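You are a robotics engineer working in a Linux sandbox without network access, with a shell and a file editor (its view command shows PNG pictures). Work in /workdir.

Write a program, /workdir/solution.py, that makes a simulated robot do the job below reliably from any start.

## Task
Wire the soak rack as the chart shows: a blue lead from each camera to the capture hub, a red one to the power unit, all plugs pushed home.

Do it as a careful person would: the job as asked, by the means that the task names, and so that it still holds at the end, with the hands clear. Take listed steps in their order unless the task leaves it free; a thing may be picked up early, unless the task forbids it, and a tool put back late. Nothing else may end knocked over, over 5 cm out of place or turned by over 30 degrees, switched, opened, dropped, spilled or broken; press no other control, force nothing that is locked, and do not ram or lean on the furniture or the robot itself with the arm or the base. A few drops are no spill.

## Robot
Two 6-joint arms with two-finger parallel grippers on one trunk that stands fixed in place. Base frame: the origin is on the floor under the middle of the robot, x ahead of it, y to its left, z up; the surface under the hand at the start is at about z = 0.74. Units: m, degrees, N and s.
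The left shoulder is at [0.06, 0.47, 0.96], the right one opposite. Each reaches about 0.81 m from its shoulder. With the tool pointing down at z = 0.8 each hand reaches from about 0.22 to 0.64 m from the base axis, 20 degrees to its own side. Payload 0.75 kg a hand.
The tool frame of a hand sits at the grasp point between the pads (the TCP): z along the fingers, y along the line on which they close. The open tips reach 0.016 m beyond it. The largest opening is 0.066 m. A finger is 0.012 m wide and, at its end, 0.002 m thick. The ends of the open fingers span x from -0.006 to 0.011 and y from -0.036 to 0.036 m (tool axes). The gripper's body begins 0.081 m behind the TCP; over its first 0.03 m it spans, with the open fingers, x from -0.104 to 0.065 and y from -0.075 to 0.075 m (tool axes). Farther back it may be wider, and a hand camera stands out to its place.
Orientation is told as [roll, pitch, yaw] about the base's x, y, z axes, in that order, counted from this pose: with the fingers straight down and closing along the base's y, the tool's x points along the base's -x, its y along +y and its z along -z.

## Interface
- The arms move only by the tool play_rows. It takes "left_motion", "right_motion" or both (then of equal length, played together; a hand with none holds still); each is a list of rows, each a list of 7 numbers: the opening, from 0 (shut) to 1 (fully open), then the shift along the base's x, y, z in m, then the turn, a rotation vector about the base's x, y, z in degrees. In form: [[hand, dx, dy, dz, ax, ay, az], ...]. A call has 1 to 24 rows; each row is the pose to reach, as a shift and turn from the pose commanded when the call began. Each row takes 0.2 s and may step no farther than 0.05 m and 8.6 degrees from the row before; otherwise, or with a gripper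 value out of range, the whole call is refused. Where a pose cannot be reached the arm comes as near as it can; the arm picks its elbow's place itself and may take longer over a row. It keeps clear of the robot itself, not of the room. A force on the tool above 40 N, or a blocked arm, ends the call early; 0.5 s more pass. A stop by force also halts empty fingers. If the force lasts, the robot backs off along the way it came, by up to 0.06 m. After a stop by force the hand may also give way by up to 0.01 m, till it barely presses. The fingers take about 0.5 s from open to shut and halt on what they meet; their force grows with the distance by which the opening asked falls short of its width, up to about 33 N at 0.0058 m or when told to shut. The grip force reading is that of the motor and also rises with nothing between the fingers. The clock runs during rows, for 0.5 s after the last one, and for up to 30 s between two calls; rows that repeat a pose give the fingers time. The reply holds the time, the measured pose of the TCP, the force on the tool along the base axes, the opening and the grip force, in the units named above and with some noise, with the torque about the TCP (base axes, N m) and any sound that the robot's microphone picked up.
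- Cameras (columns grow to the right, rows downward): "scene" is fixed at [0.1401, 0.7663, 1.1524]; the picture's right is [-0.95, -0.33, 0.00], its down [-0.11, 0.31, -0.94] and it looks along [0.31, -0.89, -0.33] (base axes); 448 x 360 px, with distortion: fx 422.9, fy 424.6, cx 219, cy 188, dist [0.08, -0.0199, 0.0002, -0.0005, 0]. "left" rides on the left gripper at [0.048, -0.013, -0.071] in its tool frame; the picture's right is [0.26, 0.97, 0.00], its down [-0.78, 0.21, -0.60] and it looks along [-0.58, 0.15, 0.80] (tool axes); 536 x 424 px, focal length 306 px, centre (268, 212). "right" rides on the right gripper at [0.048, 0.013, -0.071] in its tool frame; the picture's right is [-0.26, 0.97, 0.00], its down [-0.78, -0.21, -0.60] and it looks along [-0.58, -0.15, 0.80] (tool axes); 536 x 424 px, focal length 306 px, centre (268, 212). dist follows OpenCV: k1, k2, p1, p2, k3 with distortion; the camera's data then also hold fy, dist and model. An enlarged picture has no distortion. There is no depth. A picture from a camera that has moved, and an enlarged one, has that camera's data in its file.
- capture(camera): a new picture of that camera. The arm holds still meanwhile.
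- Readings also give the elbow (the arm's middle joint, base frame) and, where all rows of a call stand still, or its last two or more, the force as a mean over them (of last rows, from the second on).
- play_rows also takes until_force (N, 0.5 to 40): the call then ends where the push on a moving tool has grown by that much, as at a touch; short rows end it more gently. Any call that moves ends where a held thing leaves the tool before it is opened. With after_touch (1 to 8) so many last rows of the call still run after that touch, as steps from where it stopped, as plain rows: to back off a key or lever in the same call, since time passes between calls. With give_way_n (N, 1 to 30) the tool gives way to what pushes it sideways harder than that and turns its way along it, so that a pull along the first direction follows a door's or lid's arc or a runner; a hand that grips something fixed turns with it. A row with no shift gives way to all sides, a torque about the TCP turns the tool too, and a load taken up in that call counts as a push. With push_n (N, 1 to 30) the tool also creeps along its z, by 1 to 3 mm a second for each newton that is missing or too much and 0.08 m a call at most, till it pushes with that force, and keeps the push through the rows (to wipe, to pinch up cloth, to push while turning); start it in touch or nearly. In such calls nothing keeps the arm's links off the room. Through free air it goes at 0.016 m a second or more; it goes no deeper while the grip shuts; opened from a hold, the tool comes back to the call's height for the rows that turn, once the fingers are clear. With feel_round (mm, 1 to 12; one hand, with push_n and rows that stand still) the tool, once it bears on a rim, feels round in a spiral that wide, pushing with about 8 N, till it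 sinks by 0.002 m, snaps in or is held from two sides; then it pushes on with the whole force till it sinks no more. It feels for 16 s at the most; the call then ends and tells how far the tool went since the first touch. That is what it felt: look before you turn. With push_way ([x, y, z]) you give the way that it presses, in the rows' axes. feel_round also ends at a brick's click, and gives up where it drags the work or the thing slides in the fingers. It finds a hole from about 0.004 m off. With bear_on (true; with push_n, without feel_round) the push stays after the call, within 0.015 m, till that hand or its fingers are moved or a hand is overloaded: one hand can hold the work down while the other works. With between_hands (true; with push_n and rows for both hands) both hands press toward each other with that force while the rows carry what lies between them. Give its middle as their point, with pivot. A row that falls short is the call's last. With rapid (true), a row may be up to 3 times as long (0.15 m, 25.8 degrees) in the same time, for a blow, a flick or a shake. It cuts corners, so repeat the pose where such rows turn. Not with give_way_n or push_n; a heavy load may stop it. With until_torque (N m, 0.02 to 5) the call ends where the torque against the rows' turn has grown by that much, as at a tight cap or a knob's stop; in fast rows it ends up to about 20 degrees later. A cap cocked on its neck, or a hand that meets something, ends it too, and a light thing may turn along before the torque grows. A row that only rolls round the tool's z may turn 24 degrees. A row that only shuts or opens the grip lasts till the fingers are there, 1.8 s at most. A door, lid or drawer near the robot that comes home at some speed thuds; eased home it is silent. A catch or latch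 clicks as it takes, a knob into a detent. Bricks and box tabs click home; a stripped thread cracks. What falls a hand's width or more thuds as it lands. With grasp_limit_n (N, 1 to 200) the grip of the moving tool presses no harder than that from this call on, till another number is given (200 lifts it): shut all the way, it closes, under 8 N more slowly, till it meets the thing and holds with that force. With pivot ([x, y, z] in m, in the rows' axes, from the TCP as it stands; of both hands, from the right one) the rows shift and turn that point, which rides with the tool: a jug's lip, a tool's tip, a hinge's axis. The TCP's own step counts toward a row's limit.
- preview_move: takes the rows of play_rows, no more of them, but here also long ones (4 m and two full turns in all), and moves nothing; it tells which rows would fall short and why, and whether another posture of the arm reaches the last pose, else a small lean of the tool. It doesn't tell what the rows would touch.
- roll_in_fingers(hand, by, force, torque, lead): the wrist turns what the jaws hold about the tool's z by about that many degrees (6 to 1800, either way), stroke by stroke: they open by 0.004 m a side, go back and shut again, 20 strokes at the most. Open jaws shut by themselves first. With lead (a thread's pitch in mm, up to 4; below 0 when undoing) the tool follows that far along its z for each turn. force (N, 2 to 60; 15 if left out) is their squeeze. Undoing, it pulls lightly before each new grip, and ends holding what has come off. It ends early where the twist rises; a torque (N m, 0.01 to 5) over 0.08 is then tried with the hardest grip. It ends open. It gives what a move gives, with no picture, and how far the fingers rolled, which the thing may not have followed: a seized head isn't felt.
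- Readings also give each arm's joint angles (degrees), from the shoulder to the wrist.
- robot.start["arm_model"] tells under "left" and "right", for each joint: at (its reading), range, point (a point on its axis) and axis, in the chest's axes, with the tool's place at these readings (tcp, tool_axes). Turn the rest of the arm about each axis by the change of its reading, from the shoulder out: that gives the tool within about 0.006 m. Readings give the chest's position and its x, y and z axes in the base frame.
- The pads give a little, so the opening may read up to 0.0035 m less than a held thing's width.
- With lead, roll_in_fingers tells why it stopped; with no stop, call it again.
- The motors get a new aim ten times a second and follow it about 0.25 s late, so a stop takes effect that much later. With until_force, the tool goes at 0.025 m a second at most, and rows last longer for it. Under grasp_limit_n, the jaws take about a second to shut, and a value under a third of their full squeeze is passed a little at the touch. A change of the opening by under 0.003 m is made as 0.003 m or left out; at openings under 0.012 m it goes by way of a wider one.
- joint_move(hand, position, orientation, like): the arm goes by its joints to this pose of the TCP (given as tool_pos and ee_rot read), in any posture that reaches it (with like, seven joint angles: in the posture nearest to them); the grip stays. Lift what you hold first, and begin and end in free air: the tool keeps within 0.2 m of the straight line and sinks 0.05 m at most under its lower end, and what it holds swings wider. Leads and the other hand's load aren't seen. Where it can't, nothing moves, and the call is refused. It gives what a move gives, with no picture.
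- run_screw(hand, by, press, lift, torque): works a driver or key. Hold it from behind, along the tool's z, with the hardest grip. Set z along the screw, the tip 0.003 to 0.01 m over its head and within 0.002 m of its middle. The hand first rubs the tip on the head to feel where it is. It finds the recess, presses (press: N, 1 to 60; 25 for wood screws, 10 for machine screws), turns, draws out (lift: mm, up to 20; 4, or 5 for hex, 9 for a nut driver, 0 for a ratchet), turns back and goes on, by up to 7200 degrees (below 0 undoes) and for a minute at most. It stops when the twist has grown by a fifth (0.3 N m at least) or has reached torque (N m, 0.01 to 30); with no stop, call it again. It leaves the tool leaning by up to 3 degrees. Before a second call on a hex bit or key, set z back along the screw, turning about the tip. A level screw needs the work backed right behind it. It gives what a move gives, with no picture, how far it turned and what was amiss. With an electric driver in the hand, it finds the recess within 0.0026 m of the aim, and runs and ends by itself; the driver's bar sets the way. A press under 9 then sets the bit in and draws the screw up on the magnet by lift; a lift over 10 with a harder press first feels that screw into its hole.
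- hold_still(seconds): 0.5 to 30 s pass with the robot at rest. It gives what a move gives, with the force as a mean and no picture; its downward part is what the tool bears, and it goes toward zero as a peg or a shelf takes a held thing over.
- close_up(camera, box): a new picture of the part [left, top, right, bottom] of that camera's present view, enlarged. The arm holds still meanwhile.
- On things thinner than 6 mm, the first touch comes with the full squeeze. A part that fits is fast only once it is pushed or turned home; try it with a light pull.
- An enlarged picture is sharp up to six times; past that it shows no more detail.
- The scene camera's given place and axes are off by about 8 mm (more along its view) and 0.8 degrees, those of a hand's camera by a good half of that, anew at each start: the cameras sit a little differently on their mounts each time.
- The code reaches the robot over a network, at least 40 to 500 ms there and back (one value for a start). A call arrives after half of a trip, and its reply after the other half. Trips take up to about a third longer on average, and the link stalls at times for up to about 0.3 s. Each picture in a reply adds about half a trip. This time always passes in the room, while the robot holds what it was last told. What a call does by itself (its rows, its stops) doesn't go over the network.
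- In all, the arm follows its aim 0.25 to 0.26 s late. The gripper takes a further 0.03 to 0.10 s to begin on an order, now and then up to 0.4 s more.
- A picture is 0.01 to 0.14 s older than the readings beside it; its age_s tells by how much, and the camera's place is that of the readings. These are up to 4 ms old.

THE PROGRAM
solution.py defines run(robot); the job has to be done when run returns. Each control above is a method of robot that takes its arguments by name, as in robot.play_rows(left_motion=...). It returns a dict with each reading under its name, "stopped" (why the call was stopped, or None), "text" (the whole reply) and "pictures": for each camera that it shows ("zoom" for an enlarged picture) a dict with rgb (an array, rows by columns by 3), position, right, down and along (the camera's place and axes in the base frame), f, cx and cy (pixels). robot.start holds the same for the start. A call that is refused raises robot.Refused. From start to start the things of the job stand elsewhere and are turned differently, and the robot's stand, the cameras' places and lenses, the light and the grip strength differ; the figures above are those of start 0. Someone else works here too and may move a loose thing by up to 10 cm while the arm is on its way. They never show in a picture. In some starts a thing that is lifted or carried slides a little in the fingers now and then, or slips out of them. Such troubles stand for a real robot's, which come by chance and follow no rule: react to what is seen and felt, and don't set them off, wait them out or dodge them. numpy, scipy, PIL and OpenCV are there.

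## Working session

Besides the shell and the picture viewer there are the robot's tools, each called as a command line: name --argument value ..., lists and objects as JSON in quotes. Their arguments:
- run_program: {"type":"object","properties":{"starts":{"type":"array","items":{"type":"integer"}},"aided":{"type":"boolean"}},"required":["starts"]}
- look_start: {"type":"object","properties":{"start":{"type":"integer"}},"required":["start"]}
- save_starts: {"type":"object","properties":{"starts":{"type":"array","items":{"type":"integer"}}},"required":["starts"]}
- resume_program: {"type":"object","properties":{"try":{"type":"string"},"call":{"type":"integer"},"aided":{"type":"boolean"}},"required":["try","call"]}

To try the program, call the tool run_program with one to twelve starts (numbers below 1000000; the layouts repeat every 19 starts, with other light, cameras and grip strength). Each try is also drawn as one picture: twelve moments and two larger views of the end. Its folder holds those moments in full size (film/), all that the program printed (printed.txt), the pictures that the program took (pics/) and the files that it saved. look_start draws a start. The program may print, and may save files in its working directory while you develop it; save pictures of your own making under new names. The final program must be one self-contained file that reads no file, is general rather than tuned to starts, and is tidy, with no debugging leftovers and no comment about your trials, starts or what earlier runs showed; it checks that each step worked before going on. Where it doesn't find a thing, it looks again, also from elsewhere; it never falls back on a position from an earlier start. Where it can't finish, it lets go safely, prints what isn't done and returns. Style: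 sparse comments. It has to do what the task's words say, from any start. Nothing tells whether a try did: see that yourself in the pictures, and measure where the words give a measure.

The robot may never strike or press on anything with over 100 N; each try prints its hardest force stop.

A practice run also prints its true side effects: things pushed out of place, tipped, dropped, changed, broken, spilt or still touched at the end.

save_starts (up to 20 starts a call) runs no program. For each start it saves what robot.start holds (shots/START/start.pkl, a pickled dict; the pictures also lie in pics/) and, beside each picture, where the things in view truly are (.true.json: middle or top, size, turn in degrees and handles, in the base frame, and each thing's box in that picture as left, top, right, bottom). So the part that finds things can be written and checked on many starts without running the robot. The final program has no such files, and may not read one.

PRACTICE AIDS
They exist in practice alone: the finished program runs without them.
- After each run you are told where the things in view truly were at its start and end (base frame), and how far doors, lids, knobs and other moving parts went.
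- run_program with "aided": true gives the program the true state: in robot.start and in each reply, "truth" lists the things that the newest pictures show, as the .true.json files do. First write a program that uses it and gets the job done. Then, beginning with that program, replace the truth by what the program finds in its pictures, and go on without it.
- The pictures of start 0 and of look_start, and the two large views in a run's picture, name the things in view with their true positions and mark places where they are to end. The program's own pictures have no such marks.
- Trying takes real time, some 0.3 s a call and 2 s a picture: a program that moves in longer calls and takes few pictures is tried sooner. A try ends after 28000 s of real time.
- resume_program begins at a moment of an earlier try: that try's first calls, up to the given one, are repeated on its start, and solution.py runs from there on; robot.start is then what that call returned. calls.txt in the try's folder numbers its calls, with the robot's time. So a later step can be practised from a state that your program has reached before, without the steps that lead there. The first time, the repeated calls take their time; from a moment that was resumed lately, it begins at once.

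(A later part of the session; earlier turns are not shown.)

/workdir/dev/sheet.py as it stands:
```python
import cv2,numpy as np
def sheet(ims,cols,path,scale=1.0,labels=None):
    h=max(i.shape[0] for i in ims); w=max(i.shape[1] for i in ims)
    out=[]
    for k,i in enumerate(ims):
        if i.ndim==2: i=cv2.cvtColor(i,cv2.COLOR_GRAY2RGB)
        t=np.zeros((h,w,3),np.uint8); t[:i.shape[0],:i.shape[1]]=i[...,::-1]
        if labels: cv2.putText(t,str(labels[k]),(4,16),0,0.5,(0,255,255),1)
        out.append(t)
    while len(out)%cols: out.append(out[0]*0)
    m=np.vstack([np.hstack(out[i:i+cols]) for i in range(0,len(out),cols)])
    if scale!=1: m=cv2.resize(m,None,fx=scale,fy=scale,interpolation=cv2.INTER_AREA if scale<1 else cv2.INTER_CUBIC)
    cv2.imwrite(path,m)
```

```bash
cd /workdir; cat src/p4_plugs.py src/p5_arm.py; cat dev/dbg.py
```

```text
# Plugs. A plug's frame sits where the metal leaves the body, with x along the metal.

SIZES = {"blue": (0.016, 0.010, 0.0018), "red": (0.012, 0.012, 0.001)}  # width, height, edge
BODY = 0.028
NECK = 0.010
METAL = 0.010


def plug_parts(colour, width, height, edge):
    """Points on the convex parts of a plug: body, strain relief, start of the cable, metal."""
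    a = np.radians(np.arange(0, 360, 10))
    quarter = np.radians(np.arange(0, 91, 15))

    def ring(x, radius):
        return np.c_[np.full(len(a), x), radius * np.cos(a), radius * np.sin(a)]

    rims = [(x, edge * np.cos(b)) for b in quarter
            for x in (edge * (np.sin(b) - 1), edge * (1 - np.sin(b)) - BODY)]
    if colour == "red":
        body = np.vstack([ring(x, width / 2 - edge + r) for x, r in rims])
        metal = np.vstack([ring(0, 0.0028), ring(METAL, 0.0028)])
    else:
        out = np.sign(ring(0, 1) + 1e-9) * [0, width / 2 - edge, height / 2 - edge]
        body = np.vstack([ring(x, r) + out for x, r in rims])
        metal = np.array(list(itertools.product((0, METAL), (-0.006, 0.006), (-0.0023, 0.0023))))
    end = -BODY - NECK
    return (body, np.vstack([ring(-BODY, 0.0039), ring(end, 0.0025)]),
            np.vstack([ring(end, 0.0026), ring(end - 0.02, 0.004)]), metal)


PARTS = {colour: plug_parts(colour, *size) for colour, size in SIZES.items()}


def outline(view, colour, T, against_metal=True):
    """Points along a plug's outline in a view, with their outward directions in the picture."""
    hulls = []
    from_behind = apply(inverse(T), view.T[:3, 3])[0] < 0
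    for part in PARTS[colour][:3 if against_metal and from_behind else 4]:
        points = apply(T, part)
        px = view.project(points).astype(np.float32)
        order = cv2.convexHull(px, returnPoints=False).ravel()
        hulls.append((points[order], px[order]))
    spacing = view.f * 0.0008 / max(0.03, view.local(T[:3, 3])[2])
    found = []
    for k, (points, px) in enumerate(hulls[:2]):
        sides = np.roll(px, -1, 0) - px
        ends = np.r_[0, np.cumsum(norm(sides, axis=1))]
        at = np.arange(0, ends[-1], max(spacing, 1.5))
        i = np.searchsorted(ends, at, "right") - 1
        share = ((at - ends[i]) / np.diff(ends)[i])[:, None]
        keep = np.ones(len(at), bool)
        for _, other in hulls[:k] + hulls[k + 1:]:
            keep &= [cv2.pointPolygonTest(other, p.tolist(), True) < -spacing * 0.7
                     for p in px[i] + share * sides[i]]
        normals = sides[i] @ [[0, -1], [1, 0]] / np.diff(ends)[i, None]
        found.append(np.c_[points[i] + share * (np.roll(points, -1, 0) - points)[i], normals][keep])
    found = np.vstack(found)
    return found[:, :3], found[:, 3:]


def find_edges(view, colour, px, normals, reach, any_ground):
    """Distance from each point to the nearest edge of something of the plug's colour."""
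    steps = np.arange(-reach - 3, reach + 3.1, 0.5)
    rgb = sample(view.smooth, px[:, None] + steps[:, None] * normals[:, None])
    tints, steps = tint(rgb, colour), steps[6:-6]
    inside, outside = tints[:, :-12], tints[:, 12:]
    strength = tints[:, 4:-8] - tints[:, 8:-4]
    if any_ground:
        light = np.log(rgb.sum(2) + 20)
        strength = np.maximum(strength, 0) + 0.25 * np.abs(light[:, 4:-8] - light[:, 8:-4])
        usable = (inside > 0.07) & (outside < inside) & (strength > 0.035)
    else:
        usable = (inside > 0.12) & (outside < 0.08) & (strength > 0.08)
    rows = np.arange(len(px))
    best = np.argmax(usable * strength / (1 + (steps / reach) ** 2), axis=1)
    change = rgb[:, 4:-8] - rgb[:, 8:-4]
    slope = np.einsum("nsc,nc->ns", change, change[rows, best])
    slope *= np.abs(steps - steps[best, None]) <= 2.5
    slope = np.clip(slope - 0.5 * slope.max(1, keepdims=True), 0, None)
    return slope @ steps / (slope.sum(1) + 1e-9), usable[rows, best]


def fit_plug(view, colour, T, doubt, search, free, any_ground=False):
    """Fits a plug's pose to its outline. Doubt is the expected error along and about its axes.

    Returns the pose and the share of the outline in plain view that was found.
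    """
    centre = pose(None, [-BODY / 2, 0, 0])
    T = expected = T @ centre
    axes = np.kron(np.eye(2), T[:3, :3])
    prior = axes @ np.diag(np.asarray(doubt, float) ** -2) @ axes.T
    for reach in np.geomspace(search, 0.0007, 9):
        scale = view.f / max(0.03, view.local(T[:3, 3])[2])
        points, normals = outline(view, colour, T @ inverse(centre), any_ground)
        px = view.project(points)
        seen = ((px > 3) & (px < view.size - 4)).all(1)
        seen &= sample(free, (px + 2 * normals)[None])[0] > 0.5
        if seen.sum() < 0.25 * len(seen):
            return expected @ inverse(centre), 0.0
        points, normals, px = points[seen], normals[seen], px[seen]
        error, usable = find_edges(view, colour, px, normals, max(2, round(reach * scale)), any_ground)
        soft = max(0.7, reach * scale / 6)
        weight = usable / (1 + (error / soft) ** 2) / (4 * soft ** 2)
        slope = np.einsum("ni,nia->na", normals, view.slopes(points))
        J = np.c_[slope, np.cross(points - T[:3, 3], slope)]
        T = moved(T, np.linalg.solve((J.T * weight) @ J + prior,
                                     (J.T * weight) @ error + prior @ twist(expected, T)))
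    hits = usable & (np.abs(error) < max(1.0, 0.0002 * scale))
    return T @ inverse(centre), hits.sum() / max(len(hits), 0.6 * len(seen))


def best_fit(view, colour, guesses, doubt, fingers, oddness=lambda T: 0):
    """The best fit in a close view from these first guesses; an odd pose has to fit better."""
    free, fits = unhidden(view, fingers), []
    for T in guesses:
        fits.append(fit_plug(view, colour, T, doubt, 0.003, free, True))
        if fits[-1][1] - oddness(fits[-1][0]) > 0.9:
            break
    return max(fits, key=lambda fit: fit[1] - oddness(fit[0]))


def refit(view, colour, T):
    """The fit of a loose plug near this pose; it may lean on a cable or be rolled by its own."""
    def oddness(fit):
        return (colour == "blue") * abs(roll_of(fit)) / 500 + 8 * max(0, middle(fit)[2] - middle(T)[2] - 0.003)

    guesses = [varied(T, x=x) for x in (0, -0.004, 0.004)] + [varied(T, z=0.004)]
    if colour == "blue":
        guesses += [varied(T, z=0.002, roll=roll) for roll in (20, -20, 45, -45, 90)]
    return best_fit(view, colour, guesses, [0.004, 0.003, 0.002, 0.2, 0.1, 0.1], view.fingers, oddness)


def seek_leaning(view, colour, others):
    """The fit of a plug in any attitude, as when a cable holds it up, on a view's thickest spot."""
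    rack = np.array(list(itertools.product(*BOXES[0].T)))
    free = unhidden(view, [*view.fingers, rack, *(plug.hull() for plug in others)])
    mask = (tint(view.smooth, colour) > 0.09) * free
    thick = cv2.distanceTransform(np.pad(mask, 1).astype(np.uint8), cv2.DIST_L2, 5)[1:-1, 1:-1]
    _, parts = cv2.connectedComponents((thick > 0.8 * thick.max()).astype(np.uint8))
    spot = np.argwhere(parts == parts.flat[np.argmax(thick)]).mean(0)[::-1]
    eye, ray = view.T[:3, 3], view.T[:3, :3] @ [*(spot - view.centre) / view.f, 1]
    rolls, guesses = (0, 45, -45, 90) if colour == "blue" else (0,), []
    for pitch, roll, yaw in itertools.product((0, 25, -25, 45, 65), rolls, range(0, 360, 20)):
        centre = eye + ray * (0.008 + 0.0003 * abs(pitch) - eye[2]) / ray[2]
        guesses.append(pose(euler(roll, pitch, yaw), centre) @ pose(None, [BODY / 2, 0, 0]))
    if thick.max() < 0.0038 * view.f / view.local(centre)[2]:
        return guesses[0], 0.0
    return best_fit(view, colour, guesses, [0.005] * 3 + [0.2] * 3, view.fingers,
                    lambda T: 20 * max(0, abs(lowest(colour, T) - 0.003) - 0.005))


def lowest(colour, T):
    return apply(T, np.vstack([*PARTS[colour][:2], PARTS[colour][3]]))[:, 2].min()


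def turned_round(T):
    return T @ pose(euler(0, 0, 180), [-BODY, 0, 0])


def varied(T, x=0, z=0, roll=0, pitch=0):
    """A plug's pose shifted and turned about its middle."""
    centre = pose(None, [-BODY / 2, 0, 0])
    return T @ centre @ pose(euler(roll, pitch, 0), [x, 0, z]) @ inverse(centre)


def lying(colour, x, y, yaw):
    """Pose of a plug that lies on the table with the middle of its body at x, y."""
    return pose(euler(0, 0, yaw), [x, y, SIZES[colour][1] / 2]) @ pose(None, [BODY / 2, 0, 0])


def roll_of(T):
    return (angles(T)[0] + 90) % 180 - 90


def middle(T):
    return apply(T, [-BODY / 2, 0, 0])


def plug_stencils(colour):
    x, y = np.mgrid[32:-33:-1, 32:-33:-1] * 0.001
    half = SIZES[colour][0] / 2
    stencils = []
    for a in np.radians(np.arange(0, 360, 10)):
        along, aside = x * np.cos(a) + y * np.sin(a), np.abs(y * np.cos(a) - x * np.sin(a))
        body = (np.abs(along) < BODY / 2) & (aside < half)
        neck = (along < -BODY / 2) & (along > -0.028) & (aside < 0.0025)
        nose = (along > 0.018) & (along < 0.026) & (aside < 0.004)
        flanks = (np.abs(along) < 0.021) & (np.abs(aside - half - 0.005) < 0.002)
        stencils.append(sum(weight * part / part.sum() for weight, part in
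                            ((0.7, body), (0.3, neck), (-0.2, nose), (-0.6, flanks))))
    return np.array(stencils, np.float32)


PLUG_STENCILS = {colour: plug_stencils(colour) for colour in SIZES}
PLAN_CORNER, PLAN_SIZE = np.array([0.15, 0.58]), (1160, 550)


def plan_view(view, image, height=0.005):
    """The image as a plan of the table, at a millimetre a pixel with the rack at the top."""
    return view.flatten(image, [*PLAN_CORNER, height], [0, -0.001, 0], [-0.001, 0, 0], PLAN_SIZE)


def unhidden(view, hulls):
    """Mask of the pixels that these convex things leave free."""
    free = np.ones(view.size[::-1], np.float32)
    for hull in hulls:
        if view.local(hull)[:, 2].max() > 0.02:
            cv2.fillConvexPoly(free, cv2.convexHull(view.project(hull).astype(np.int32)), 0)
    return free


def behind_boxes(view):
    """Outline in the plan of the part of the table that the boxes cover or hide."""
    eye = view.T[:3, 3]
    corners = np.array(list(itertools.product((-0.003, 0.15), (-0.323, 0.323), (0.005, BOX_TOP + 0.002))))
    cast = eye + (corners - eye) * (eye[2] - 0.005) / np.maximum(eye[2] - corners[:, 2:], 0.02)
    return cv2.convexHull(((PLAN_CORNER - cast[:, :2]) * 1000)[:, ::-1].astype(np.int32))


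def find_plugs(view, colour, hulls=()):
    """Loose plugs in a view, each with the share of its outline that was found."""
    free = unhidden(view, [*view.fingers, *hulls])
    plan = plan_view(view, np.clip(tint(view.smooth, colour) / 0.16, 0, 1) * free)
    cv2.fillConvexPoly(plan, behind_boxes(view), 0)
    plan[:33] = plan[-33:] = plan[:, :33] = plan[:, -33:] = 0
    depth = cv2.distanceTransform((plan > 0.5).astype(np.uint8), cv2.DIST_L2, 5)
    rows, columns = np.nonzero((depth[::2, ::2] > 4.4) & (depth[::2, ::2] < 16))
    if not len(rows):
        return []
    windows = np.lib.stride_tricks.sliding_window_view(plan, (65, 65))
    stencils = PLUG_STENCILS[colour].reshape(36, -1)
    scores = windows[2 * rows - 32, 2 * columns - 32].reshape(len(rows), -1) @ stencils.T
    places = PLAN_CORNER - 0.002 * np.c_[rows, columns]
    found = []
    for _ in range(14):
        k, turn = np.unravel_index(np.argmax(scores), scores.shape)
        if scores[k, turn] < 0.5:
            break
        fits = [fit_plug(view, colour, lying(colour, *places[k], 10 * turn + flip),
                         [0.006, 0.004, 0.001, 0.05, 0.05, 0.2], 0.005, free)
                for flip in (0, 180) if scores[k, (turn + flip // 10) % 36] > scores[k, turn] - 0.2]
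        found.append(max(fits, key=lambda fit: fit[1]))
        scores[norm(places - places[k], axis=1) < 0.011] = 0
    return distinct(found)


def distinct(found):
    """The best of the finds at each place."""
    kept = []
    for T, share in sorted(found, key=lambda find: -find[1]):
        apart = [np.abs(apply(inverse(other), middle(T)) + [BODY / 2, 0, 0]) for other, _ in kept]
        if share > 0.5 and not any(x < 0.024 and y < 0.008 for x, y, _ in apart):
            kept.append((T, share))
    return kept


# The chart

def read_chart(view):
    """The columns of the chart that a view shows whole, each as a score and its entries."""
    down = -0.001 * euler(0, 30, 0)[:, 2]
    flat = view.flatten(view.rgb, [0.19, 0.35, 0.15] - 170 * down, [0, -0.001, 0], down, (700, 280))
    ink = 255 - flat.min(2).astype(np.float32)
    paper = cv2.dilate(cv2.blur(flat, (3, 3)), np.ones((25, 25))).astype(np.float32)
    balanced = 200 * (flat + np.float32(20)) / (paper + 20)
    columns = {}
    for column, names in (("camera", CAMERAS), ("blue", "1234"), ("red", "1234")):
        best = 0.8
        for scale in (0.92, 0.98, 1.04, 1.1):
            scores = {}
            for name in names:
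                stencil = cv2.resize(STENCILS[name][3:-3], None, fx=scale, fy=scale)
                h, w = stencil.shape
                padded = np.pad(ink, ((h // 2, h), (w // 2, w)), "edge")
                score = cv2.matchTemplate(padded, cv2.GaussianBlur(stencil, (0, 0), 1),
                                          cv2.TM_CCOEFF_NORMED)[:280, :700]
                if column != "camera":
                    score *= cv2.blur(tint(balanced, column), (21, 29)) > 0.02
                scores[name] = cv2.dilate(score, np.ones((9, 11)))
            pitch = round(44 * scale)
            for order in itertools.permutations(names):
                score = np.min([scores[name][k * pitch:280 - (3 - k) * pitch]
                                for k, name in enumerate(order)], 0).max()
                if score > best:
                    best, columns[column] = score, (score, order)
    return columns


# Moving an arm

FULL_OPENING = 0.066
STIFFNESS = 1.3 * np.array([43, 265, 227, 78, 37, 10.4])
UNITS = np.array([1, 1, 1] + [180 / np.pi] * 3)
FINGERTIP = np.array([0.003, 0, 0.016])
FINGER = np.array([[x, y, z] for z, xs, ys in ((0.0168, (-0.0035, 0.0095), (0.0, 0.0035)),
                                               (-0.055, (-0.017, 0.021), (0.006, 0.033)))
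                   for x in xs for y in ys])
PALM = np.array([[x, y, -0.081] for x in np.linspace(-0.104, 0.065, 7) for y in (-0.075, 0, 0.075)])
HEELS = np.array([[0.065, 0, -0.081], [0, 0.075, -0.081], [0, -0.075, -0.081]])


class Failed(Exception):
    """A step did not work."""


def tool(place, pitch=0, yaw=0, roll=0):
    """A tool pose; a pitch below zero leans the fingers forward."""
    return pose(euler(roll, 0, yaw) @ euler(0, pitch, 0) @ DOWN, place)


@functools.cache
def hand_points(opening):
    """Points on the outside of the gripper, in the tool frame."""
    finger = np.vstack(np.linspace(FINGER[:4], FINGER[4:], 13)) + [0, opening / 2, 0]
    return np.vstack([PALM, finger * [1.2, 1, 1], finger * [1.2, -1, 1]])


class Arm:
    """Drives the soft joints to poses in the bench frame, allowing for sag and friction."""

    def __init__(self, robot, side):
        self.robot, self.side = robot, side
        self.sign = 1 if side == "left" else -1
        self.model = Model(robot.start, side)
        self.grip = 1.0
        self.snapped = self.popped = False
        self.note(robot.start)
        self.rest, self.bias = self.q.copy(), np.zeros(6)
        self.guess_aim()

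    def guess_aim(self):
        """At the start and after a stop, the pose that the robot is told to hold is not known."""
        self.way, self.trim = np.zeros((2, 6))
        self.aim = self.q + self.lag(self.q, self.way) + self.bias
        self.adrift = True

    def anchor(self):
        """Makes the aim the robot's commanded pose, which rows can only shift."""
        T = self.model.read(self.aim)[0]
        with contextlib.suppress(self.robot.Refused):
            self.note(self.robot.joint_move(hand=self.side, position=T[:3, 3].tolist(),
                                            orientation=angles(T[:3, :3] @ DOWN).tolist(),
                                            like=list(self.reading("joint angles"))))
            self.adrift = bool(self.reply["stopped"])
            log('      anchor', self.side, np.degrees(self.q - self.aim), self.reply['stopped'])  #D

    def note(self, reply):
        self.reply = reply
        read = pose(euler(*self.reading("ee_rot")) @ DOWN, self.reading("tool_pos"))
        self.q, _ = self.model.solve(read, np.radians(self.reading("joint angles"))[JOINTS],
                                     self.model.read)
        heard = "".join(line for line in reply["text"].splitlines() if line.startswith("heard"))
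        self.snapped |= "snap" in heard or "click" in heard
        self.popped |= "pop" in heard

    def reading(self, name):
        return self.reply[f"{self.side}_{name}"]

    @property
    def T(self):
        return self.model.true(self.q)[0]

    def lag(self, q, way):
        """How far the joints trail their aims when they move that way."""
        shoulder, elbow, wrist = self.model.loads(*self.model.chain(q))
        friction = np.array([0.07, 0.1 * shoulder, 0.42, 0.18, 0.2, 0.22])
        return np.radians(way * friction + [0, -0.25 * shoulder, -0.4 * elbow, 0, 1.5 * wrist, 0])

    def ease(self, goal, opening=0.028):
        """Degrees by which a pose stays clear of joint limits, full stretch and a straight wrist."""
        if self.model.stretch(goal) > 0.605 or apply(goal, HEELS)[:, 2].min() < 0.024:
            return -90
        points = apply(goal, hand_points(opening))[:, None]
        if ((points > BOXES[:, 0]) & (points < BOXES[:, 1] + 0.004)).all(2).any():
            return -90
        q, error = self.model.solve(goal, self.rest, self.model.true)
        d = np.degrees(q)
        room = np.degrees(np.abs(self.model.limits - q[:, None])).min()
        return -90 if error > 1e-4 else min(room, (d[2] - 20) / 2, d[4] * np.cos(q[3]))

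    def play(self, aims):
        """Sends aims for the joints as rows, with more put in wherever a row would be too long."""
        rows = [self.aim]
        for aim in aims:
            step = twist(self.model.read(aim)[0], self.model.read(rows[-1])[0])
            count = int(max(norm(step[:3]) / 0.045, norm(step[3:]) / 0.125)) + 1
            rows.extend(np.linspace(rows[-1], aim, count + 1)[1:])
        for k in range(1, len(rows), 24):
            first = self.model.read(self.aim)[0]
            motion = [[self.grip, *(twist(self.model.read(row)[0], first) * UNITS).tolist()]
                      for row in rows[k:k + 24]]
            self.note(self.robot.play_rows(**{f"{self.side}_motion": motion}))
            self.aim = rows[k:k + 24][-1]
            if 'heard' in self.reply['text']: log('      ', [l for l in self.reply['text'].splitlines() if l.startswith('heard')])  #D
            if self.reply["stopped"]:
                log('      STOP', self.reply['stopped'][:70], fmt(self.T), self.reading('ft_force'))  #D
                self.guess_aim()
                raise Failed(f"the {self.side} arm {self.reply['stopped']}")

    def route(self, goals, pace):
        """Joint angles for each row of a straight path through the goals, with a soft end."""
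        path, times, last = [self.q], [0], self.T
        for goal in goals:
            whole = twist(goal, last)
            count = int(max(norm(whole[:3]) / 0.015, norm(whole[3:]) / 0.06)) + 1
            for share in np.arange(1, count + 1) / count:
                q, error = self.model.solve(moved(last, whole * share), path[-1], self.model.true)
                if error > 0.015:
                    raise Failed(f"a pose is out of the {self.side} arm's reach")
                times.append(times[-1] + max(norm(whole[:3]) / count / pace, 1e-6,
                                             norm(whole[3:]) / count / 0.08,
                                             np.abs(q - path[-1]).max() / 0.1))
                path.append(q)
            last = goal
        count = int(np.ceil(times[-1])) + (3 if times[-1] > 2 else 1)
        speeds = np.minimum(np.minimum(np.arange(1, count + 1) / 2, np.arange(count, 0, -1) / 4), 1)
        at = np.cumsum(speeds) / speeds.sum() * times[-1]
        return np.array([np.interp(at, times, joint) for joint in np.transpose(path)]).T

    def go(self, *goals, pace=0.03, steady=False):
        """Moves through the goals; steady keeps each joint leaning on its friction as it was."""
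        path = self.route(goals, pace)
        far = np.abs(path[-1] - self.q).max() > 0.25
        aims, last = [], self.q
        for k, q in enumerate(path, 1):
            turning = (np.abs(q - last) > 8e-4) & (not steady)
            self.way = np.where(turning, np.sign(q - last), self.way)
            last = np.where(turning, q, last)
            aims.append(q + self.lag(q, self.way) + self.bias + self.trim * (1 - far * k / len(path)))
        self.play(aims + aims[-1:])
        if self.adrift:
            return self.anchor()
        T, J = self.model.true(self.q)
        J = J * np.array([1, 1, 1, 0.2, 0.2, 0.2])[:, None]
        error = twist(goals[-1], T) * [1, 1, 1, 0.2, 0.2, 0.2]
        miss = np.clip(np.linalg.solve(J.T @ J + 0.002 * np.eye(6), J.T @ error), -0.02, 0.02)
        if far:
            self.bias, self.trim = self.bias + 0.15 * miss, 0.3 * miss
        else:
            self.trim = np.clip(self.trim + 0.6 * miss, -0.03, 0.03)

    def settle(self, goal, within, tries=3):
        for _ in range(tries):
            error = twist(goal, self.T)
            if norm(error[:3]) < within and norm(error[3:]) < 20 * within:
                return
            self.go(goal, pace=0.005)

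    def lean(self, direction):
        """Readies the joints' friction for a slow move that way."""
        speeds = np.linalg.lstsq(self.model.true(self.q)[1], [*direction, 0, 0, 0], rcond=None)[0]
        self.way = np.clip(speeds / 0.4, -1, 1)

    def press(self, goal, force, point):
        """Moves toward the goal with the aims set so far beyond it that they bear a force along x."""
        q, _ = self.model.solve(goal, self.q, self.model.true)
        T, J = self.model.true(q)
        push = np.array([force, 0, 0])
        load = J.T @ np.r_[push, np.cross(point - T[:3, 3], push)] / STIFFNESS
        aim = q + self.lag(q, self.way) + self.bias + self.trim + load
        count = int(np.abs(aim - self.aim).max() / 0.015) + 2
        self.play([*np.linspace(self.aim, aim, count + 1)[1:], aim])

    def slacken(self):
        """Takes all load off the hand where it stands."""
        self.way = np.zeros(6)
        self.press(self.T, 0, self.T[:3, 3])

    def set_opening(self, width):
        self.grip = float(min(1, width / FULL_OPENING))
        self.play([self.aim] * 3)

    def look(self):
        picture = self.robot.capture(camera=self.side)["pictures"][self.side]
        self.view = self.model.view(picture, self.q)
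        self.view.tool = self.view.T @ inverse(self.model.lens())
        finger = FINGER + [0, self.reading("opening") / 2, 0]
        self.view.fingers = [apply(self.view.tool, finger * [1, side, 1])
                             for side in (-self.sign, self.sign)]  # the nearer one first
        return self.view

    def zoom(self, point, factor=3):
        """An enlarged picture around a point; look() comes first."""
        half = self.view.size / 2 / factor
        centre = np.clip(self.view.project(point), half, self.view.size - half)
        box = [int(v) for v in (*(centre - half), *(centre + half))]
        view = View(self.robot.close_up(camera=self.side, box=box)["pictures"]["zoom"], self.view.T)
        view.tool, view.fingers = self.view.tool, self.view.fingers
        return view




import pickle, time
np.set_printoptions(precision=2,suppress=True,linewidth=220)
def ypr(T):
    R=T[:3,:3]; return np.degrees([np.arctan2(R[2,1],R[2,2]),-np.arcsin(R[2,0]),np.arctan2(R[1,0],R[0,0])])
def fmt(T): return np.r_[T[:3,3]*1e3,ypr(T)].round(1)
def mm(e): return np.asarray(e)*[1e3,1e3,1e3,57.3,57.3,57.3]
def pack(v): return dict(rgb=cv2.imencode('.png',v.rgb)[1].tobytes(),f=v.f,cx=v.centre[0]+.5,cy=v.centre[1]+.5,T=v.T,hidden=v.fingers,tool=v.tool,labels=getattr(v,'labels',-1))
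OUT=[]
def keep(tag,v,**kw): OUT.append((tag,pack(v),kw)); return v
def dump(): pickle.dump(OUT,open('out.pkl','wb'))
LOGF=[]
def log(*a):
    if not LOGF: LOGF.append(open('log.txt','w'))
    print(*a,file=LOGF[0],flush=True)
class Enough(Exception): pass
FAILS=[]
def count_failure():
    FAILS.append(1)
    if len(FAILS)>=12: raise Enough()
```

```bash
cd /workdir/dev; python3 split.py 023_start32; cat ../runs/023_start32/log.txt | cut -c1-220; ls ../runs | tail -5; cat split.py flat.py
```

```text
023_start32 9
      anchor left [-0.17  0.81  0.96  0.09 -0.08 -0.1 ] None
      anchor right [-0.11  0.66  0.69 -0.01  0.4  -0.21] None
== blue plug [-157.    -3.6    8.6  -58.    -0.     0. ] t 2009.3 pic 0
  close [-157.    -3.7    8.5  -57.8   -0.3    0.7] 0.98 True
  room 21.0 10.1 0
  plan None
  relay right -30 0 -28 True [-142.3  -39.1    5.     0.    -0.    25. ]
  grip -37 16 10.1
  hover [-0.4 -1.1  0.8 -0.   0.4  0.1] 1.0
  at [ 0.35 -0.36 -0.01 -0.17  0.12 -0.02] 0
  closed 0.004
== blue plug [-142.3  -39.1    5.     0.    -0.    25. ] t 2091.0 pic 4
  close [-142.6  -37.7    5.5   -6.4    0.6    8.6] 0.98 True
  room 6.9 8.4 0
  plan ('right', np.float64(-33.42878924644259))
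  grip -14 30 6.9
  hover [-0.1 -0.   0.8 -1.6 -0.  -0. ] 1.0
  at [ 0.45  0.01 -0.03 -0.09  0.    0.2 ] 0.0
  closed 0.0152
  held [ 1.6  0.  -0.1  1.  -1.7  1.1] 0.89 labels 3 play [-0.01 -0.01 -0.   -0.   -0.01  0.02] tip in plug [-16.16   0.23  -1.71]
  lined [24.53  1.44  0.41 -0.94  1.84 -0.84] 12
    step [-11.96   0.42   0.74] [-9.6, -14.3, 3.3]
    step [-7.47 -0.19 -0.56] [-9.9, -14.4, 2.5]
    step [-3.85  1.21  0.38] [-10.3, -13.8, 3.1]
    step [-1.09  0.06  0.53] [-10.7, -14.1, 2.8]
    step [ 0.51 -0.58  0.43] [-10.8, -14.3, 2.6]
    step [ 2.59 -0.5  -0.63] [-9.7, -12.4, 3.9]
    push 3 [ 5.17 -0.17 -0.95] [-0.06 -0.17 -0.05] [-16.3, -15.9, 4.2] False
    push 6.5 [ 7.14  0.26 -1.12] [-0.4  -0.28  0.03] [-22.2, -16.8, 6.1] False
    push 10 [ 8.44  0.33 -1.42] [-0.57 -0.27  0.53] [-16.8, -4.3, 6.4] False
       ['heard: snap']
    push 14 [12.32 -0.18 -1.24] [-0.49 -0.29 -0.02] [-28.4, -15.2, 1.3] True
    slack [12.13  0.18 -0.84]
  home [ 0.6 -0.2 -0.1  0.9  0.4 -0.1] 0.96
021_start25
021_start28
021_start32
021_start33
023_start32
import pickle,sys,os
for run in sys.argv[1:]:
    p=f'/workdir/runs/{run}/out.pkl'
    O=pickle.load(open(p,'rb')); d=f'/workdir/runs/{run}/items'; os.makedirs(d,exist_ok=True)
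    for i,o in enumerate(O): pickle.dump(o,open(f'{d}/{i:04d}_{o[0].split()[0]}.pkl','wb'))
    print(run,len(O)); del O; os.remove(p)
from lib import *
# usage: flat.py run:idx,idx run:idx ...
ims=[];lab=[]
for a in sys.argv[2:]:
    run,sel=a.split(':'); O=Items(run)
    for i in map(int,sel.split(',')):
        t,v,kw=O[i]; im=(255*(v.rgb/255.)**.75).astype(np.uint8)
        if kw.get('T') is not None: draw(v,kw['colour'],kw['T'],im)
        ims.append(cv2.resize(im[::-1,::-1],None,fx=.72,fy=.72,interpolation=cv2.INTER_AREA)); lab.append(f'{run[9:]}:{i} {t}')
sheet(ims,int(sys.argv[1]),'/workdir/v/a.png',1,lab)
```

```bash
cd /workdir/runs; grep -E "==|FAIL|pop|STOP|relay|moved|room|leaning|close |hold" 021_start23/log.txt | cut -c1-170 | tail -120
```

```text
  close [-128.2  269.1    5.9  -78.8    0.7   -2.6] 0.95 False
  close [-128.1  269.1    5.7  -78.8    1.4   -2.5] 0.95 False
  moved blue plug for camera A [-126.8  266.8    4.7   -0.4   -0.3   -2. ] [-137.4  112.9    4.9    0.3   -0.   -90.4] 0.52
  leaning [-139.1  128.2   18.7  103.1   34.6  -44. ] 0.26 0.26
  close [-137.4  135.5    5.    -4.8   -0.4   89.2] 0.26 False
  FAILED it was not found
== blue plug for camera A [-137.4  112.9    4.9    0.3   -0.   -90.4] t 2088.3 pic 236
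  leaning [-157.3  140.5   21.    51.5  -19.4  -73.3] 0.51 0.23
  close [-137.1  136.5    5.1   -1.6   -0.8   88.9] 0.23 False
  moved blue plug for camera A [-137.4  112.9    4.9    0.3   -0.   -90.4] [-220.   255.9    4.9    0.4    0.2 -123.4] 0.57
  leaning [-197.6  289.1    2.2   89.4    3.2   63.5] 1.0 0.22
  close [-197.6  289.1    2.2   89.4    3.2   63.5] 1.0 False
  room 5.5 13.4 0
  relay left -10 0 0 False [-171.  300.    5.    0.   -0.    0.]
== blue plug for camera A [-171.  300.    5.    0.   -0.    0.] t 2230.9 pic 265
  leaning [-176.1  312.6    6.8   83.3   -0.9   50.4] 0.92 0.06
  close [-176.1  312.6    6.8   83.3   -0.9   50.4] 0.92 False
  room 14.2 9.0 0
  relay left -10 0 0 False [-141.  300.    5.    0.   -0.    0.]
== blue plug for hub port 3 [-125.7  273.6    4.2   -1.2    1.3   -1.5] t 2267.4 pic 268
  leaning [-128.3  266.8    7.4  -75.1    0.2   -6.9] 0.95 0.7
  close [-128.3  266.8    7.4  -75.1    0.2   -6.9] 0.95 False
  room 14.0 4.6 0
  relay left -10 0 0 False [-126.  345.    5.    0.   -0.    0.]
== blue plug for hub port 3 [-126.  345.    5.    0.   -0.    0.] t 2305.0 pic 271
  close [-124.4  345.8    6.6  -80.5    0.1    4.3] 0.97 False
  room 13.8 11.0 0
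  relay left -10 0 0 False [-112.3  290.9    5.     0.    -0.    25. ]
== blue plug for hub port 3 [-112.3  290.9    5.     0.    -0.    25. ] t 2338.2 pic 274
  close [-111.4  287.2    4.2   95.8    3.4    7.9] 0.97 False
  room 10.9 5.8 0
  relay left -10 0 0 False [-111.  345.    5.    0.   -0.    0.]
== blue plug for hub port 3 [-111.  345.    5.    0.   -0.    0.] t 2373.2 pic 277
  close [-112.1  342.7    5.6   90.     0.9    3.4] 0.97 False
  room 17.6 16.0 0
  relay left -10 0 0 False [-141.  360.    5.    0.   -0.    0.]
== blue plug for hub port 3 [-141.  360.    5.    0.   -0.    0.] t 2405.1 pic 280
  close [-141.3  363.     8.6   87.6   -3.7   14.8] 0.91 False
  room 10.2 5.0 0
  relay left -10 0 0 False [-111.  345.    5.    0.   -0.    0.]
== blue plug for hub port 3 [-111.  345.    5.    0.   -0.    0.] t 2438.9 pic 283
  close [-111.1  344.8    7.1  -82.3   -2.1   -2.7] 0.96 False
  room 20.3 22.5 0
  relay left -20 0 0 False [-112.3  290.9    5.     0.    -0.    25. ]
== blue plug for camera A [-141.  300.    5.    0.   -0.    0.] t 2524.0 pic 300
  leaning [-141.   315.6    4.9   90.9    3.2   23.5] 0.98 0.17
  close [-141.   315.6    4.9   90.9    3.2   23.5] 0.98 False
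  room 5.1 6.0 0
  relay left -10 0 0 False [-141.  345.    5.    0.   -0.    0.]
== blue plug for camera A [-141.  345.    5.    0.   -0.    0.] t 2567.7 pic 303
  leaning [-145.4  352.3    4.9   88.3    3.3   40. ] 0.99 0.06
  close [-145.4  352.3    4.9   88.3    3.3   40. ] 0.99 False
  room 20.9 28.2 0
  relay left -10 0 0 False [-111.  345.    5.    0.   -0.    0.]
== blue plug for camera A [-111.  345.    5.    0.   -0.    0.] t 2604.7 pic 306
  leaning [-116.1  351.3    2.1   89.2    6.1   34.1] 1.0 0.06
  close [-116.1  351.3    2.1   89.2    6.1   34.1] 1.0 False
  room 20.9 27.2 0
  relay left -10 0 0 False [-141.  360.    5.    0.   -0.    0.]
== blue plug for camera A [-141.  360.    5.    0.   -0.    0.] t 2639.3 pic 309
  leaning [-147.3  370.4    4.4   88.4    3.8   43.2] 0.99 0.06
  close [-147.3  370.4    4.4   88.4    3.8   43.2] 0.99 False
  room 20.9 1.7014117173470118e+38 0
  relay left -10 0 0 False [-111.  360.    5.    0.   -0.    0.]
== blue plug for camera A [-111.  360.    5.    0.   -0.    0.] t 2676.1 pic 312
  leaning [-118.1  367.     1.5   89.1    6.7   37.5] 1.0 0.06
  close [-118.1  367.     1.5   89.1    6.7   37.5] 1.0 False
  room 20.9 1.7014117173470118e+38 0
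  relay left -20 0 0 False [-111.  315.    5.    0.   -0.    0.]
== blue plug for camera A [-111.  315.    5.    0.   -0.    0.] t 2715.2 pic 315
  close [-111.   317.4    4.5  -88.4    3.    10.2] 1.0 False
  room 4.9 7.0 0
  relay left -10 0 0 False [-111.  345.    5.    0.   -0.    0.]
== blue plug for hub port 3 [-112.3  290.9    5.     0.    -0.    25. ] t 2751.4 pic 318
  leaning [-111.8  283.1    6.    91.5   -0.1  -11.6] 0.96 0.1
  close [-111.8  283.1    6.    91.5   -0.1  -11.6] 0.96 False
  room 20.0 7.0 0
  relay left -10 0 0 False [-156.  360.    5.    0.   -0.    0.]
== blue plug for hub port 3 [-156.  360.    5.    0.   -0.    0.] t 2789.9 pic 321
  close [-183.4  355.5    3.8   89.8   -4.  -156.5] 0.83 False
  room 5.1 16.7 0
  relay left -10 0 0 False [-111.  360.    5.    0.   -0.    0.]
== blue plug for hub port 3 [-111.  360.    5.    0.   -0.    0.] t 2837.6 pic 324
  close [-136.9  366.5    5.2    2.3    1.6  154.4] 0.93 True
  room 10.4 5.5 0
  FAILED a pose is out of the left arm's reach
== blue plug for hub port 3 [-137.1  365.7    9.5  -54.6   -0.2  154.7] t 2853.9 pic 327
  close [-137.1  365.9    9.    -2.1   -0.9  154.9] 0.89 True
  room 10.9 12.5 1
  relay left -10 0 0 True [-111.  315.    5.    0.   -0.    0.]
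== blue plug for hub port 3 [-111.  315.    5.    0.   -0.    0.] t 2909.3 pic 331
  close [-107.4  328.     8.4   34.3    2.     1.6] 0.99 True
  room 21.0 6.0 0
== blue plug for camera A [-111.  345.    5.    0.   -0.    0.] t 3010.6 pic 351
  leaning [-166.3  350.5    5.7   65.    75.8 -155.3] 0.84 0.0
  close [-111.  345.    5.    0.   -0.    0.] 0.0 False
  moved blue plug for camera A [-111.  345.    5.    0.   -0.    0.] [-158.6  365.6    5.5   -0.1   -0.7   51.8] 0.75
  close [-155.3  362.4   10.4   88.5   -6.6   48.5] 0.99 False
  room 21.0 16.8 0
  relay left -10 0 0 False [-126.  330.    5.    0.   -0.    0.]
== blue plug for camera A [-126.  330.    5.    0.   -0.    0.] t 3153.7 pic 380
  close [-125.1  334.     7.4   90.8   -4.7    5. ] 0.99 False
  room 10.2 5.0 0
  relay left -10 0 0 False [-111.  360.    5.    0.   -0.    0.]
== blue plug for camera A [-111.  360.    5.    0.   -0.    0.] t 3191.5 pic 383
  close [-112.2  363.2    7.7   90.5   -5.2    7.9] 0.99 False
  room 20.9 1.7014117173470118e+38 0
  relay left -10 0 0 False [-111.  330.    5.    0.   -0.    0.]
== blue plug for camera A [-111.  330.    5.    0.   -0.    0.] t 3230.8 pic 386
  close [-110.4  331.     7.    90.8   -4.3    0.9] 0.98 False
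  room 21.0 1.7014117173470118e+38 0
  relay left -20 0 0 False [-111.  300.    5.    0.   -0.    0.]
== blue plug for camera A [-111.  300.    5.    0.   -0.    0.] t 3268.4 pic 389
  close [-111.8  302.2    7.5   90.9   -4.2    3.8] 0.96 False
  room 10.2 5.0 0
  relay left -10 0 0 False [-126.  330.    5.    0.   -0.    0.]
== blue plug for camera A [-126.  330.    5.    0.   -0.    0.] t 3309.2 pic 392
  close [-127.2  331.1    6.9   90.9   -3.5    2.3] 0.98 False
  room 10.2 5.0 0
  relay left -10 0 0 False [-126.  300.    5.    0.   -0.    0.]
```

```bash
cd /workdir/runs; for r in 021_start19 021_start20 021_start21 021_start25 021_start28 021_start33; do echo $r; cat $r/printed.txt; grep -cE "== tidy" $r/log.txt; grep -cE "relay" $r/log.txt; tail -1 $r/calls.txt | cut -c1-100; done
```

```text
021_start19
All the plugs are home.
16
2
1103 2084.2 s play_rows
021_start20
All the plugs are home.
14
2
1236 1972.2 s play_rows
021_start21
Trouble with the blue plug for camera C: it could not be made out in the fingers
Trouble with the blue plug for camera C: the fingers closed to 17 mm
All the plugs are home.
14
3
1128 1954.1 s play_rows
021_start25
All the plugs are home.
12
2
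1141 1749.9 s play_rows
021_start28
All the plugs are home.
14
2
1119 1817.2 s play_rows
021_start33
All the plugs are home.
16
2
1173 1816.3 s play_rows
```

```bash
cd /workdir/runs; grep -nE "==|FAIL|pop|STOP|relay|moved|leaning|close |hold" 021_start23/log.txt | cut -c1-190 | head -130; cat ../dev/lib.py
```

```text
5:== tidy blue plug [-94.9 151.8   4.7   0.4   0.4  -1.1] [-170.  163.    5.    0.   -0.    0.] t 116.9 pic 13
6:  close [-94.8 151.9   3.8   0.8   1.6  -1.1] 0.99 True
8:  hold left -20 0 0 False
13:== tidy blue plug [-98.5 104.    3.8  -7.4   0.1  -4. ] [-170.  117.    5.    0.   -0.    0.] t 151.3 pic 16
14:  close [-99.  105.2   3.6   1.3   1.4  -2.4] 0.99 True
16:  hold left -20 0 0 False
21:== tidy blue plug [-86.8  11.2   4.9  -0.5   0.3 -17.3] [-170.   27.    5.    0.   -0.    0.] t 188.5 pic 20
22:  close [-86.9  11.4   3.4   0.7   1.  -17.8] 0.99 True
24:  hold left -20 0 0 False
29:== tidy blue plug [-75.2  58.8   4.4   1.2  -0.  -15.4] [-170.   73.    5.    0.   -0.    0.] t 221.3 pic 23
30:  close [-75.8  58.8   3.2   0.7   1.4 -14.8] 0.99 True
32:  hold left -20 0 0 False
37:== tidy red plug [ -64.9  -27.2    6.1    0.    -0.3 -174.4] [-170.  -17.    6.    0.   -0.    0.] t 254.9 pic 27
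38:  close [-36.4 -23.4   6.6   2.7  -2.6   5.8] 0.98 True
40:  hold left -20 0 0 False
45:== tidy red plug [-31.4 -72.1   5.2   0.5   0.5   5.2] [-170.  -63.    6.    0.   -0.    0.] t 289.1 pic 30
46:  close [-31.9 -71.7   6.5   1.4  -0.3   4.4] 1.0 True
48:  hold left -30 0 0 False
53:== tidy red plug [-107.  -156.2    5.4   -0.2    0.7  -25.8] [-170. -153.    6.    0.   -0.    0.] t 325.7 pic 34
54:  close [-107.2 -155.6    6.1   -0.3   -1.   -26.2] 0.99 True
56:  hold left -20 0 0 False
61:== tidy red plug [-115.6 -103.5    5.9   -0.2    0.3   17.1] [-170. -107.    6.    0.   -0.    0.] t 359.1 pic 37
62:  close [-128.4 -105.8    5.4    0.8   -1.3    6.5] 0.99 True
64:  hold left -20 0 0 False
69:== tidy red plug [-110.1 -212.8    5.7    0.4    0.2   10.9] [-170. -217.    6.    0.   -0.    0.] t 393.2 pic 41
70:  close [-110.8 -212.8    5.2    0.1   -0.6   10.8] 1.0 True
72:  hold right -20 0 0 False
77:== tidy red plug [-103.5 -262.3    5.2    0.1    0.2   -1.2] [-170. -263.    6.    0.   -0.    0.] t 432.9 pic 44
78:  close [-103.7 -261.8    4.8    5.8    0.1   -0.9] 0.99 True
80:  hold right -20 0 0 False
85:== tidy red plug [ -33.9 -309.     5.6    0.3    0.4   30.1] [-170. -337.    6.    0.   -0.    0.] t 470.8 pic 48
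86:  close [ -34.4 -308.7    5.6    3.2   -0.7   30. ] 0.99 True
88:  hold right -20 0 0 False
93:== tidy red plug [ -10.1 -350.5    5.3   -0.5    0.2   29.9] [-170. -383.    6.    0.   -0.    0.] t 506.8 pic 51
94:  close [ -10.4 -350.3    5.3   -3.1   -0.1   29.9] 0.98 True
96:  hold right -10 0 0 False
101:== tidy blue plug [-72.1 208.6   4.8  -0.1   0.4 -23.8] [-170.  217.    5.    0.   -0.    0.] t 544.2 pic 55
102:  close [-72.3 208.5   3.5   0.4   1.9 -23.9] 0.99 True
104:  hold left -10 0 0 False
109:== tidy blue plug [-52.  251.5   4.2   1.8   0.2 -22.2] [-170.  263.    5.    0.   -0.    0.] t 579.2 pic 58
110:  close [-52.3 251.3   3.5   0.4   1.8 -22.2] 0.99 True
112:  hold left -10 0 0 False
117:== tidy blue plug [-42.1 353.1   4.4   0.    0.8   9.2] [-170.  353.    5.    0.   -0.    0.] t 615.0 pic 62
118:  close [-44.  352.1   6.1   3.1  -1.7   2.6] 0.97 True
120:  hold left -10 0 0 False
125:== tidy blue plug [-54.  301.5   4.5   1.1   0.5  -0.6] [-170.  307.    5.    0.   -0.    0.] t 647.0 pic 65
126:  moved blue plug [-54.  301.5   4.5   1.1   0.5  -0.6] [-81.8 304.8   4.5   2.8  -0.1  -4.5] 1.0
127:  close [-81.8 304.8   4.7   0.6   0.5  -4.6] 1.0 True
129:  hold left -10 0 0 False
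150:== red plug for power unit port 3 [-169.3 -156.9    5.9    0.    -0.2  -17. ] t 720.7 pic 82
151:  close [-169.  -157.2    4.4    2.9   -0.8  -17.1] 0.98 True
174:== red plug for camera B [-167.2 -104.7    5.2    0.5    0.2    4.6] t 778.0 pic 87
175:  moved red plug for camera B [-167.2 -104.7    5.2    0.5    0.2    4.6] [-148.8  -94.4    5.5   -0.     0.3   73.7] 1.0
176:  moved red plug for camera A [-168.6   -6.7    5.8   -0.1    0.2   33.7] [-169.2  -29.3    5.4   -0.2    0.8   82. ] 0.81
177:  close [-148.8  -94.3    5.5   -1.6   -1.    74.2] 1.0 True
180:  relay right -20 0 0 False [-112.3  -95.9    6.     0.    -0.   -25. ]
185:== red plug for camera B [-112.3  -95.9    6.     0.    -0.   -25. ] t 842.7 pic 90
186:  close [-108.7  -89.7    5.5    1.7   -1.7   -5.2] 0.99 True
208:== red plug for camera A [-169.2  -29.3    5.4   -0.2    0.8   82. ] t 905.6 pic 95
209:  moved red plug for camera A [-169.2  -29.3    5.4   -0.2    0.8   82. ] [-192.2  -49.6    5.5    0.4    0.7  131.4] 0.79
210:  close [-191.9  -49.8    6.6    1.4    8.9  131.2] 0.85 True
213:  relay right -20 0 0 False [-171.  -30.    6.    0.   -0.    0.]
218:== red plug for camera A [-171.  -30.    6.    0.   -0.    0.] t 967.6 pic 98
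219:  close [-180.9  -10.     6.1    3.6   -2.2   59.9] 0.98 True
241:== red plug for power unit port 1 [-171.4  -52.5    5.5    0.    -0.3  110.8] t 1031.7 pic 103
242:  moved red plug for power unit port 1 [-171.4  -52.5    5.5    0.    -0.3  110.8] [-137.4  -75.5    5.4    0.3   -0.   -47.7] 1.0
243:  close [-137.2  -75.6    4.9   -1.2   -0.9  -48.1] 0.98 True
246:  relay left -20 0 0 False [-156.  -90.    6.    0.   -0.    0.]
251:== red plug for power unit port 1 [-156.  -90.    6.    0.   -0.    0.] t 1090.7 pic 106
252:  moved red plug for camera C [-167.8 -218.7    5.3    0.     0.2    1.2] [-189.6 -188.5    5.3    0.1   -0.7   21.8] 0.99
253:  close [-154.2 -102.3    4.4   10.5   -0.5  -43.5] 0.99 True
277:== blue plug for camera D [-166.7   20.     4.5    0.4    0.1  -23.8] t 1157.9 pic 112
278:  close [-166.8   19.7    3.4    0.9    0.8  -24.3] 0.99 True
299:== blue plug for hub port 4 [-167.    69.3    4.5    1.2   -0.2  -12.2] t 1216.8 pic 117
300:  close [-164.4   69.3    4.     1.1   -0.5  -18.7] 0.98 True
322:== red plug for power unit port 4 [-169.3 -262.4    5.5    0.2    0.4    2.3] t 1272.2 pic 122
323:  close [-169.1 -261.8    4.9    5.6   -0.3    2.7] 0.99 True
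345:== red plug for camera C [-189.5 -188.     5.4   -0.4    0.5   21.4] t 1329.0 pic 127
346:  close [-193.2 -174.9    5.1   -2.8   -0.8   56.8] 0.98 True
369:== blue plug for hub port 2 [-165.6  163.9    4.7   -0.1    0.3    3.5] t 1388.6 pic 132
370:  close [-163.9  170.6    3.5   -0.3    1.9   29.7] 1.0 True
391:== blue plug for camera C [-171.4  116.8    4.2    3.1    0.5   31. ] t 1443.9 pic 137
392:  leaning [-107.    94.5    8.     0.    -0.     0. ] 0.0 0.0
393:  close [-171.4  116.8    4.2    3.1    0.5   31. ] 0.0 False
394:  moved blue plug for camera C [-171.4  116.8    4.2    3.1    0.5   31. ] [-76.4 232.8   5.3   3.1   1.2  97.1] 0.85
395:  close [-76.5 235.8   5.   15.4  16.6  97.5] 0.92 True
417:== blue plug for hub port 1 [-164.4  257.6    4.8    0.     0.4   -4.9] t 1562.2 pic 156
418:  close [-164.6  257.2    4.8    1.9    2.1   -6. ] 0.99 True
439:== blue plug for camera B [-166.5  207.7    3.7   -0.8    0.3  -45.4] t 1617.2 pic 161
440:  close [-163.2  209.6    4.6    1.8   -0.3   -1.8] 0.99 True
462:== red plug for camera D [-172.1 -320.     5.7    0.1    0.3   40.4] t 1672.0 pic 166
463:  close [-172.2 -320.     5.3    4.3   -0.4   40.5] 0.99 True
485:== red plug for power unit port 2 [-168.6 -379.2    5.2   -0.1    0.3    1.1] t 1730.2 pic 171
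486:  moved red plug for power unit port 2 [-168.6 -379.2    5.2   -0.1    0.3    1.1] [-151.  -384.4    5.8    0.1   -0.2  -84.7] 1.0
487:  close [-151.3 -384.3    6.6    0.3   -2.1  -85.6] 1.0 True
510:== blue plug for camera A [-170.8  307.7    4.4    0.8    0.8   -1. ] t 1792.5 pic 176
511:  leaning [-168.5  265.1   13.8  106.8   80.9  -69.7] 0.78 0.0
512:  close [-170.8  307.7    4.4    0.8    0.8   -1. ] 0.0 False
513:  moved blue plug for camera A [-170.8  307.7    4.4    0.8    0.8   -1. ] [-162.7  273.2    4.8    0.     0.5   95.2] 0.6
514:  moved blue plug for hub port 3 [-166.1  353.6    4.6   -0.2    0.4    3.9] [-136.3  284.     4.5   -0.3    1.1   67. ] 0.76
515:  close [-163.1  272.7    5.     0.1    0.1   94.5] 0.97 True
518:  relay left -10 0 0 True [-186.  255.    5.    0.   -0.    0.]
523:== blue plug for camera A [-186.  255.    5.    0.   -0.    0.] t 1897.0 pic 194
524:  close [-186.1  262.5    7.6  -57.6    0.4    1.9] 0.99 True
527:  relay left -10 0 0 False [-156.  255.    5.    0.   -0.    0.]
532:== blue plug for camera A [-156.  255.    5.    0.   -0.    0.] t 1932.1 pic 197
533:  close [-156.4  253.5    6.   -82.4    1.    -2.1] 0.95 False
536:  relay left -20 0 0 False [-126.  270.    5.    0.   -0.    0.]
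541:== blue plug for camera A [-126.  270.    5.    0.   -0.    0.] t 1967.5 pic 200
542:  close [-128.3  269.1    6.4  -78.9    0.1   -2.7] 0.96 False
543:  close [-128.2  269.2    5.8  -78.9    1.1   -2.6] 0.95 False
544:  close [-128.3  269.     6.   -78.8    0.6   -2.6] 0.95 False
545:  close [-128.2  269.1    5.9  -78.8    0.7   -2.6] 0.95 False
546:  close [-128.1  269.1    5.7  -78.8    1.4   -2.5] 0.95 False
547:  moved blue plug for camera A [-126.8  266.8    4.7   -0.4   -0.3   -2. ] [-137.4  112.9    4.9    0.3   -0.   -90.4] 0.52
548:  leaning [-139.1  128.2   18.7  103.1   34.6  -44. ] 0.26 0.26
549:  close [-137.4  135.5    5.    -4.8   -0.4   89.2] 0.26 False
550:  FAILED it was not found
551:== blue plug for camera A [-137.4  112.9    4.9    0.3   -0.   -90.4] t 2088.3 pic 236
552:  leaning [-157.3  140.5   21.    51.5  -19.4  -73.3] 0.51 0.23
553:  close [-137.1  136.5    5.1   -1.6   -0.8   88.9] 0.23 False
554:  moved blue plug for camera A [-137.4  112.9    4.9    0.3   -0.   -90.4] [-220.   255.9    4.9    0.4    0.2 -123.4] 0.57
555:  leaning [-197.6  289.1    2.2   89.4    3.2   63.5] 1.0 0.22
556:  close [-197.6  289.1    2.2   89.4    3.2   63.5] 1.0 False
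559:  relay left -10 0 0 False [-171.  300.    5.    0.   -0.    0.]
564:== blue plug for camera A [-171.  300.    5.    0.   -0.    0.] t 2230.9 pic 265
565:  leaning [-176.1  312.6    6.8   83.3   -0.9   50.4] 0.92 0.06
566:  close [-176.1  312.6    6.8   83.3   -0.9   50.4] 0.92 False
569:  relay left -10 0 0 False [-141.  300.    5.    0.   -0.    0.]
574:== blue plug for hub port 3 [-125.7  273.6    4.2   -1.2    1.3   -1.5] t 2267.4 pic 268
import sys,glob,pickle,time
sys.path.insert(0,'/workdir/dev')
from sheet import sheet
import numpy as np
np.set_printoptions(precision=2,suppress=True,linewidth=200)
for _f in sorted(glob.glob('/workdir/src/p*.py')): exec(compile(open(_f).read(),_f,'exec'))
def draw(v,colour,T,im=None,col=(255,255,0)):
    im=v.rgb.copy() if im is None else im
    p,n=outline(v,colour,T)
    for x,y in v.project(p):
        if 0<=x<im.shape[1]-1 and 0<=y<im.shape[0]-1: im[int(round(y)),int(round(x))]=col
    return im
def ypr(T):
    R=T[:3,:3]; return np.degrees([np.arctan2(R[2,1],R[2,2]),-np.arcsin(R[2,0]),np.arctan2(R[1,0],R[0,0])])
def fmt(T): return np.r_[T[:3,3]*1e3,ypr(T)]
exec(open('/workdir/dev/dbg.py').read())
def unpack(d):
    v=View(d,d['T']); v.hidden=v.fingers=d['hidden']; v.tool=d.get('tool'); v.labels=d['labels']; return v
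def load(run): return [(t,unpack(d),kw) for t,d,kw in pickle.load(open(f'/workdir/runs/{run}/out.pkl','rb'))]
class Items:
    def __init__(s,run):
        s.files=sorted(glob.glob(f'/workdir/runs/{run}/items/*.pkl')); s.all=None
        if s.files: s.tags=[f.rsplit('_',1)[1][:-4] for f in s.files]
        else: s.all=pickle.load(open(f'/workdir/runs/{run}/out.pkl','rb')); s.tags=[o[0].split()[0] for o in s.all]
    def __len__(s): return len(s.tags)
    def __getitem__(s,i):
        t,d,kw=s.all[i] if s.all else pickle.load(open(s.files[i],'rb'))
        if isinstance(d['rgb'],bytes): d=dict(d,rgb=cv2.imdecode(np.frombuffer(d['rgb'],np.uint8),1))
        return t,unpack(d),kw
    def where(s,*tag): return [i for i,t in enumerate(s.tags) if t in tag]
OLDF=np.array([[x, y, z] for z, xs, ys in ((0.0175, (-0.004, 0.011), (-0.001, 0.005)),(-0.062, (-0.028, 0.034), (-0.002, 0.045))) for x in xs for y in ys])
def old_tool(v):
    a,b=v.hidden; op=norm(a[0]-b[0])+0.002
    f=OLDF+[0,op/2,0]; P=np.vstack([f,f*[1,-1,1]]); Q=np.vstack([a,b])
    U,S,Vt=np.linalg.svd((Q-Q.mean(0)).T@(P-P.mean(0))); R=U@np.diag([1,1,np.linalg.det(U@Vt)])@Vt
    return pose(R,Q.mean(0)-R@P.mean(0)),op
TIGHT=np.array([[x, y, z] for z, xs, ys in ((0.0168, (-0.0035, 0.0095), (0.0, 0.0035)),(-0.055, (-0.017, 0.021), (0.006, 0.033))) for x in xs for y in ys])
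def upgrade(v):
    T,op=old_tool(v); v.tool=T; s=np.sign((inverse(T)@v.T)[1,3])
    v.fingers=[apply(T,(TIGHT+[0,op/2,0])*[1,k,1]) for k in (s,-s)]; v.opening=op; v.side=s
    return v
```

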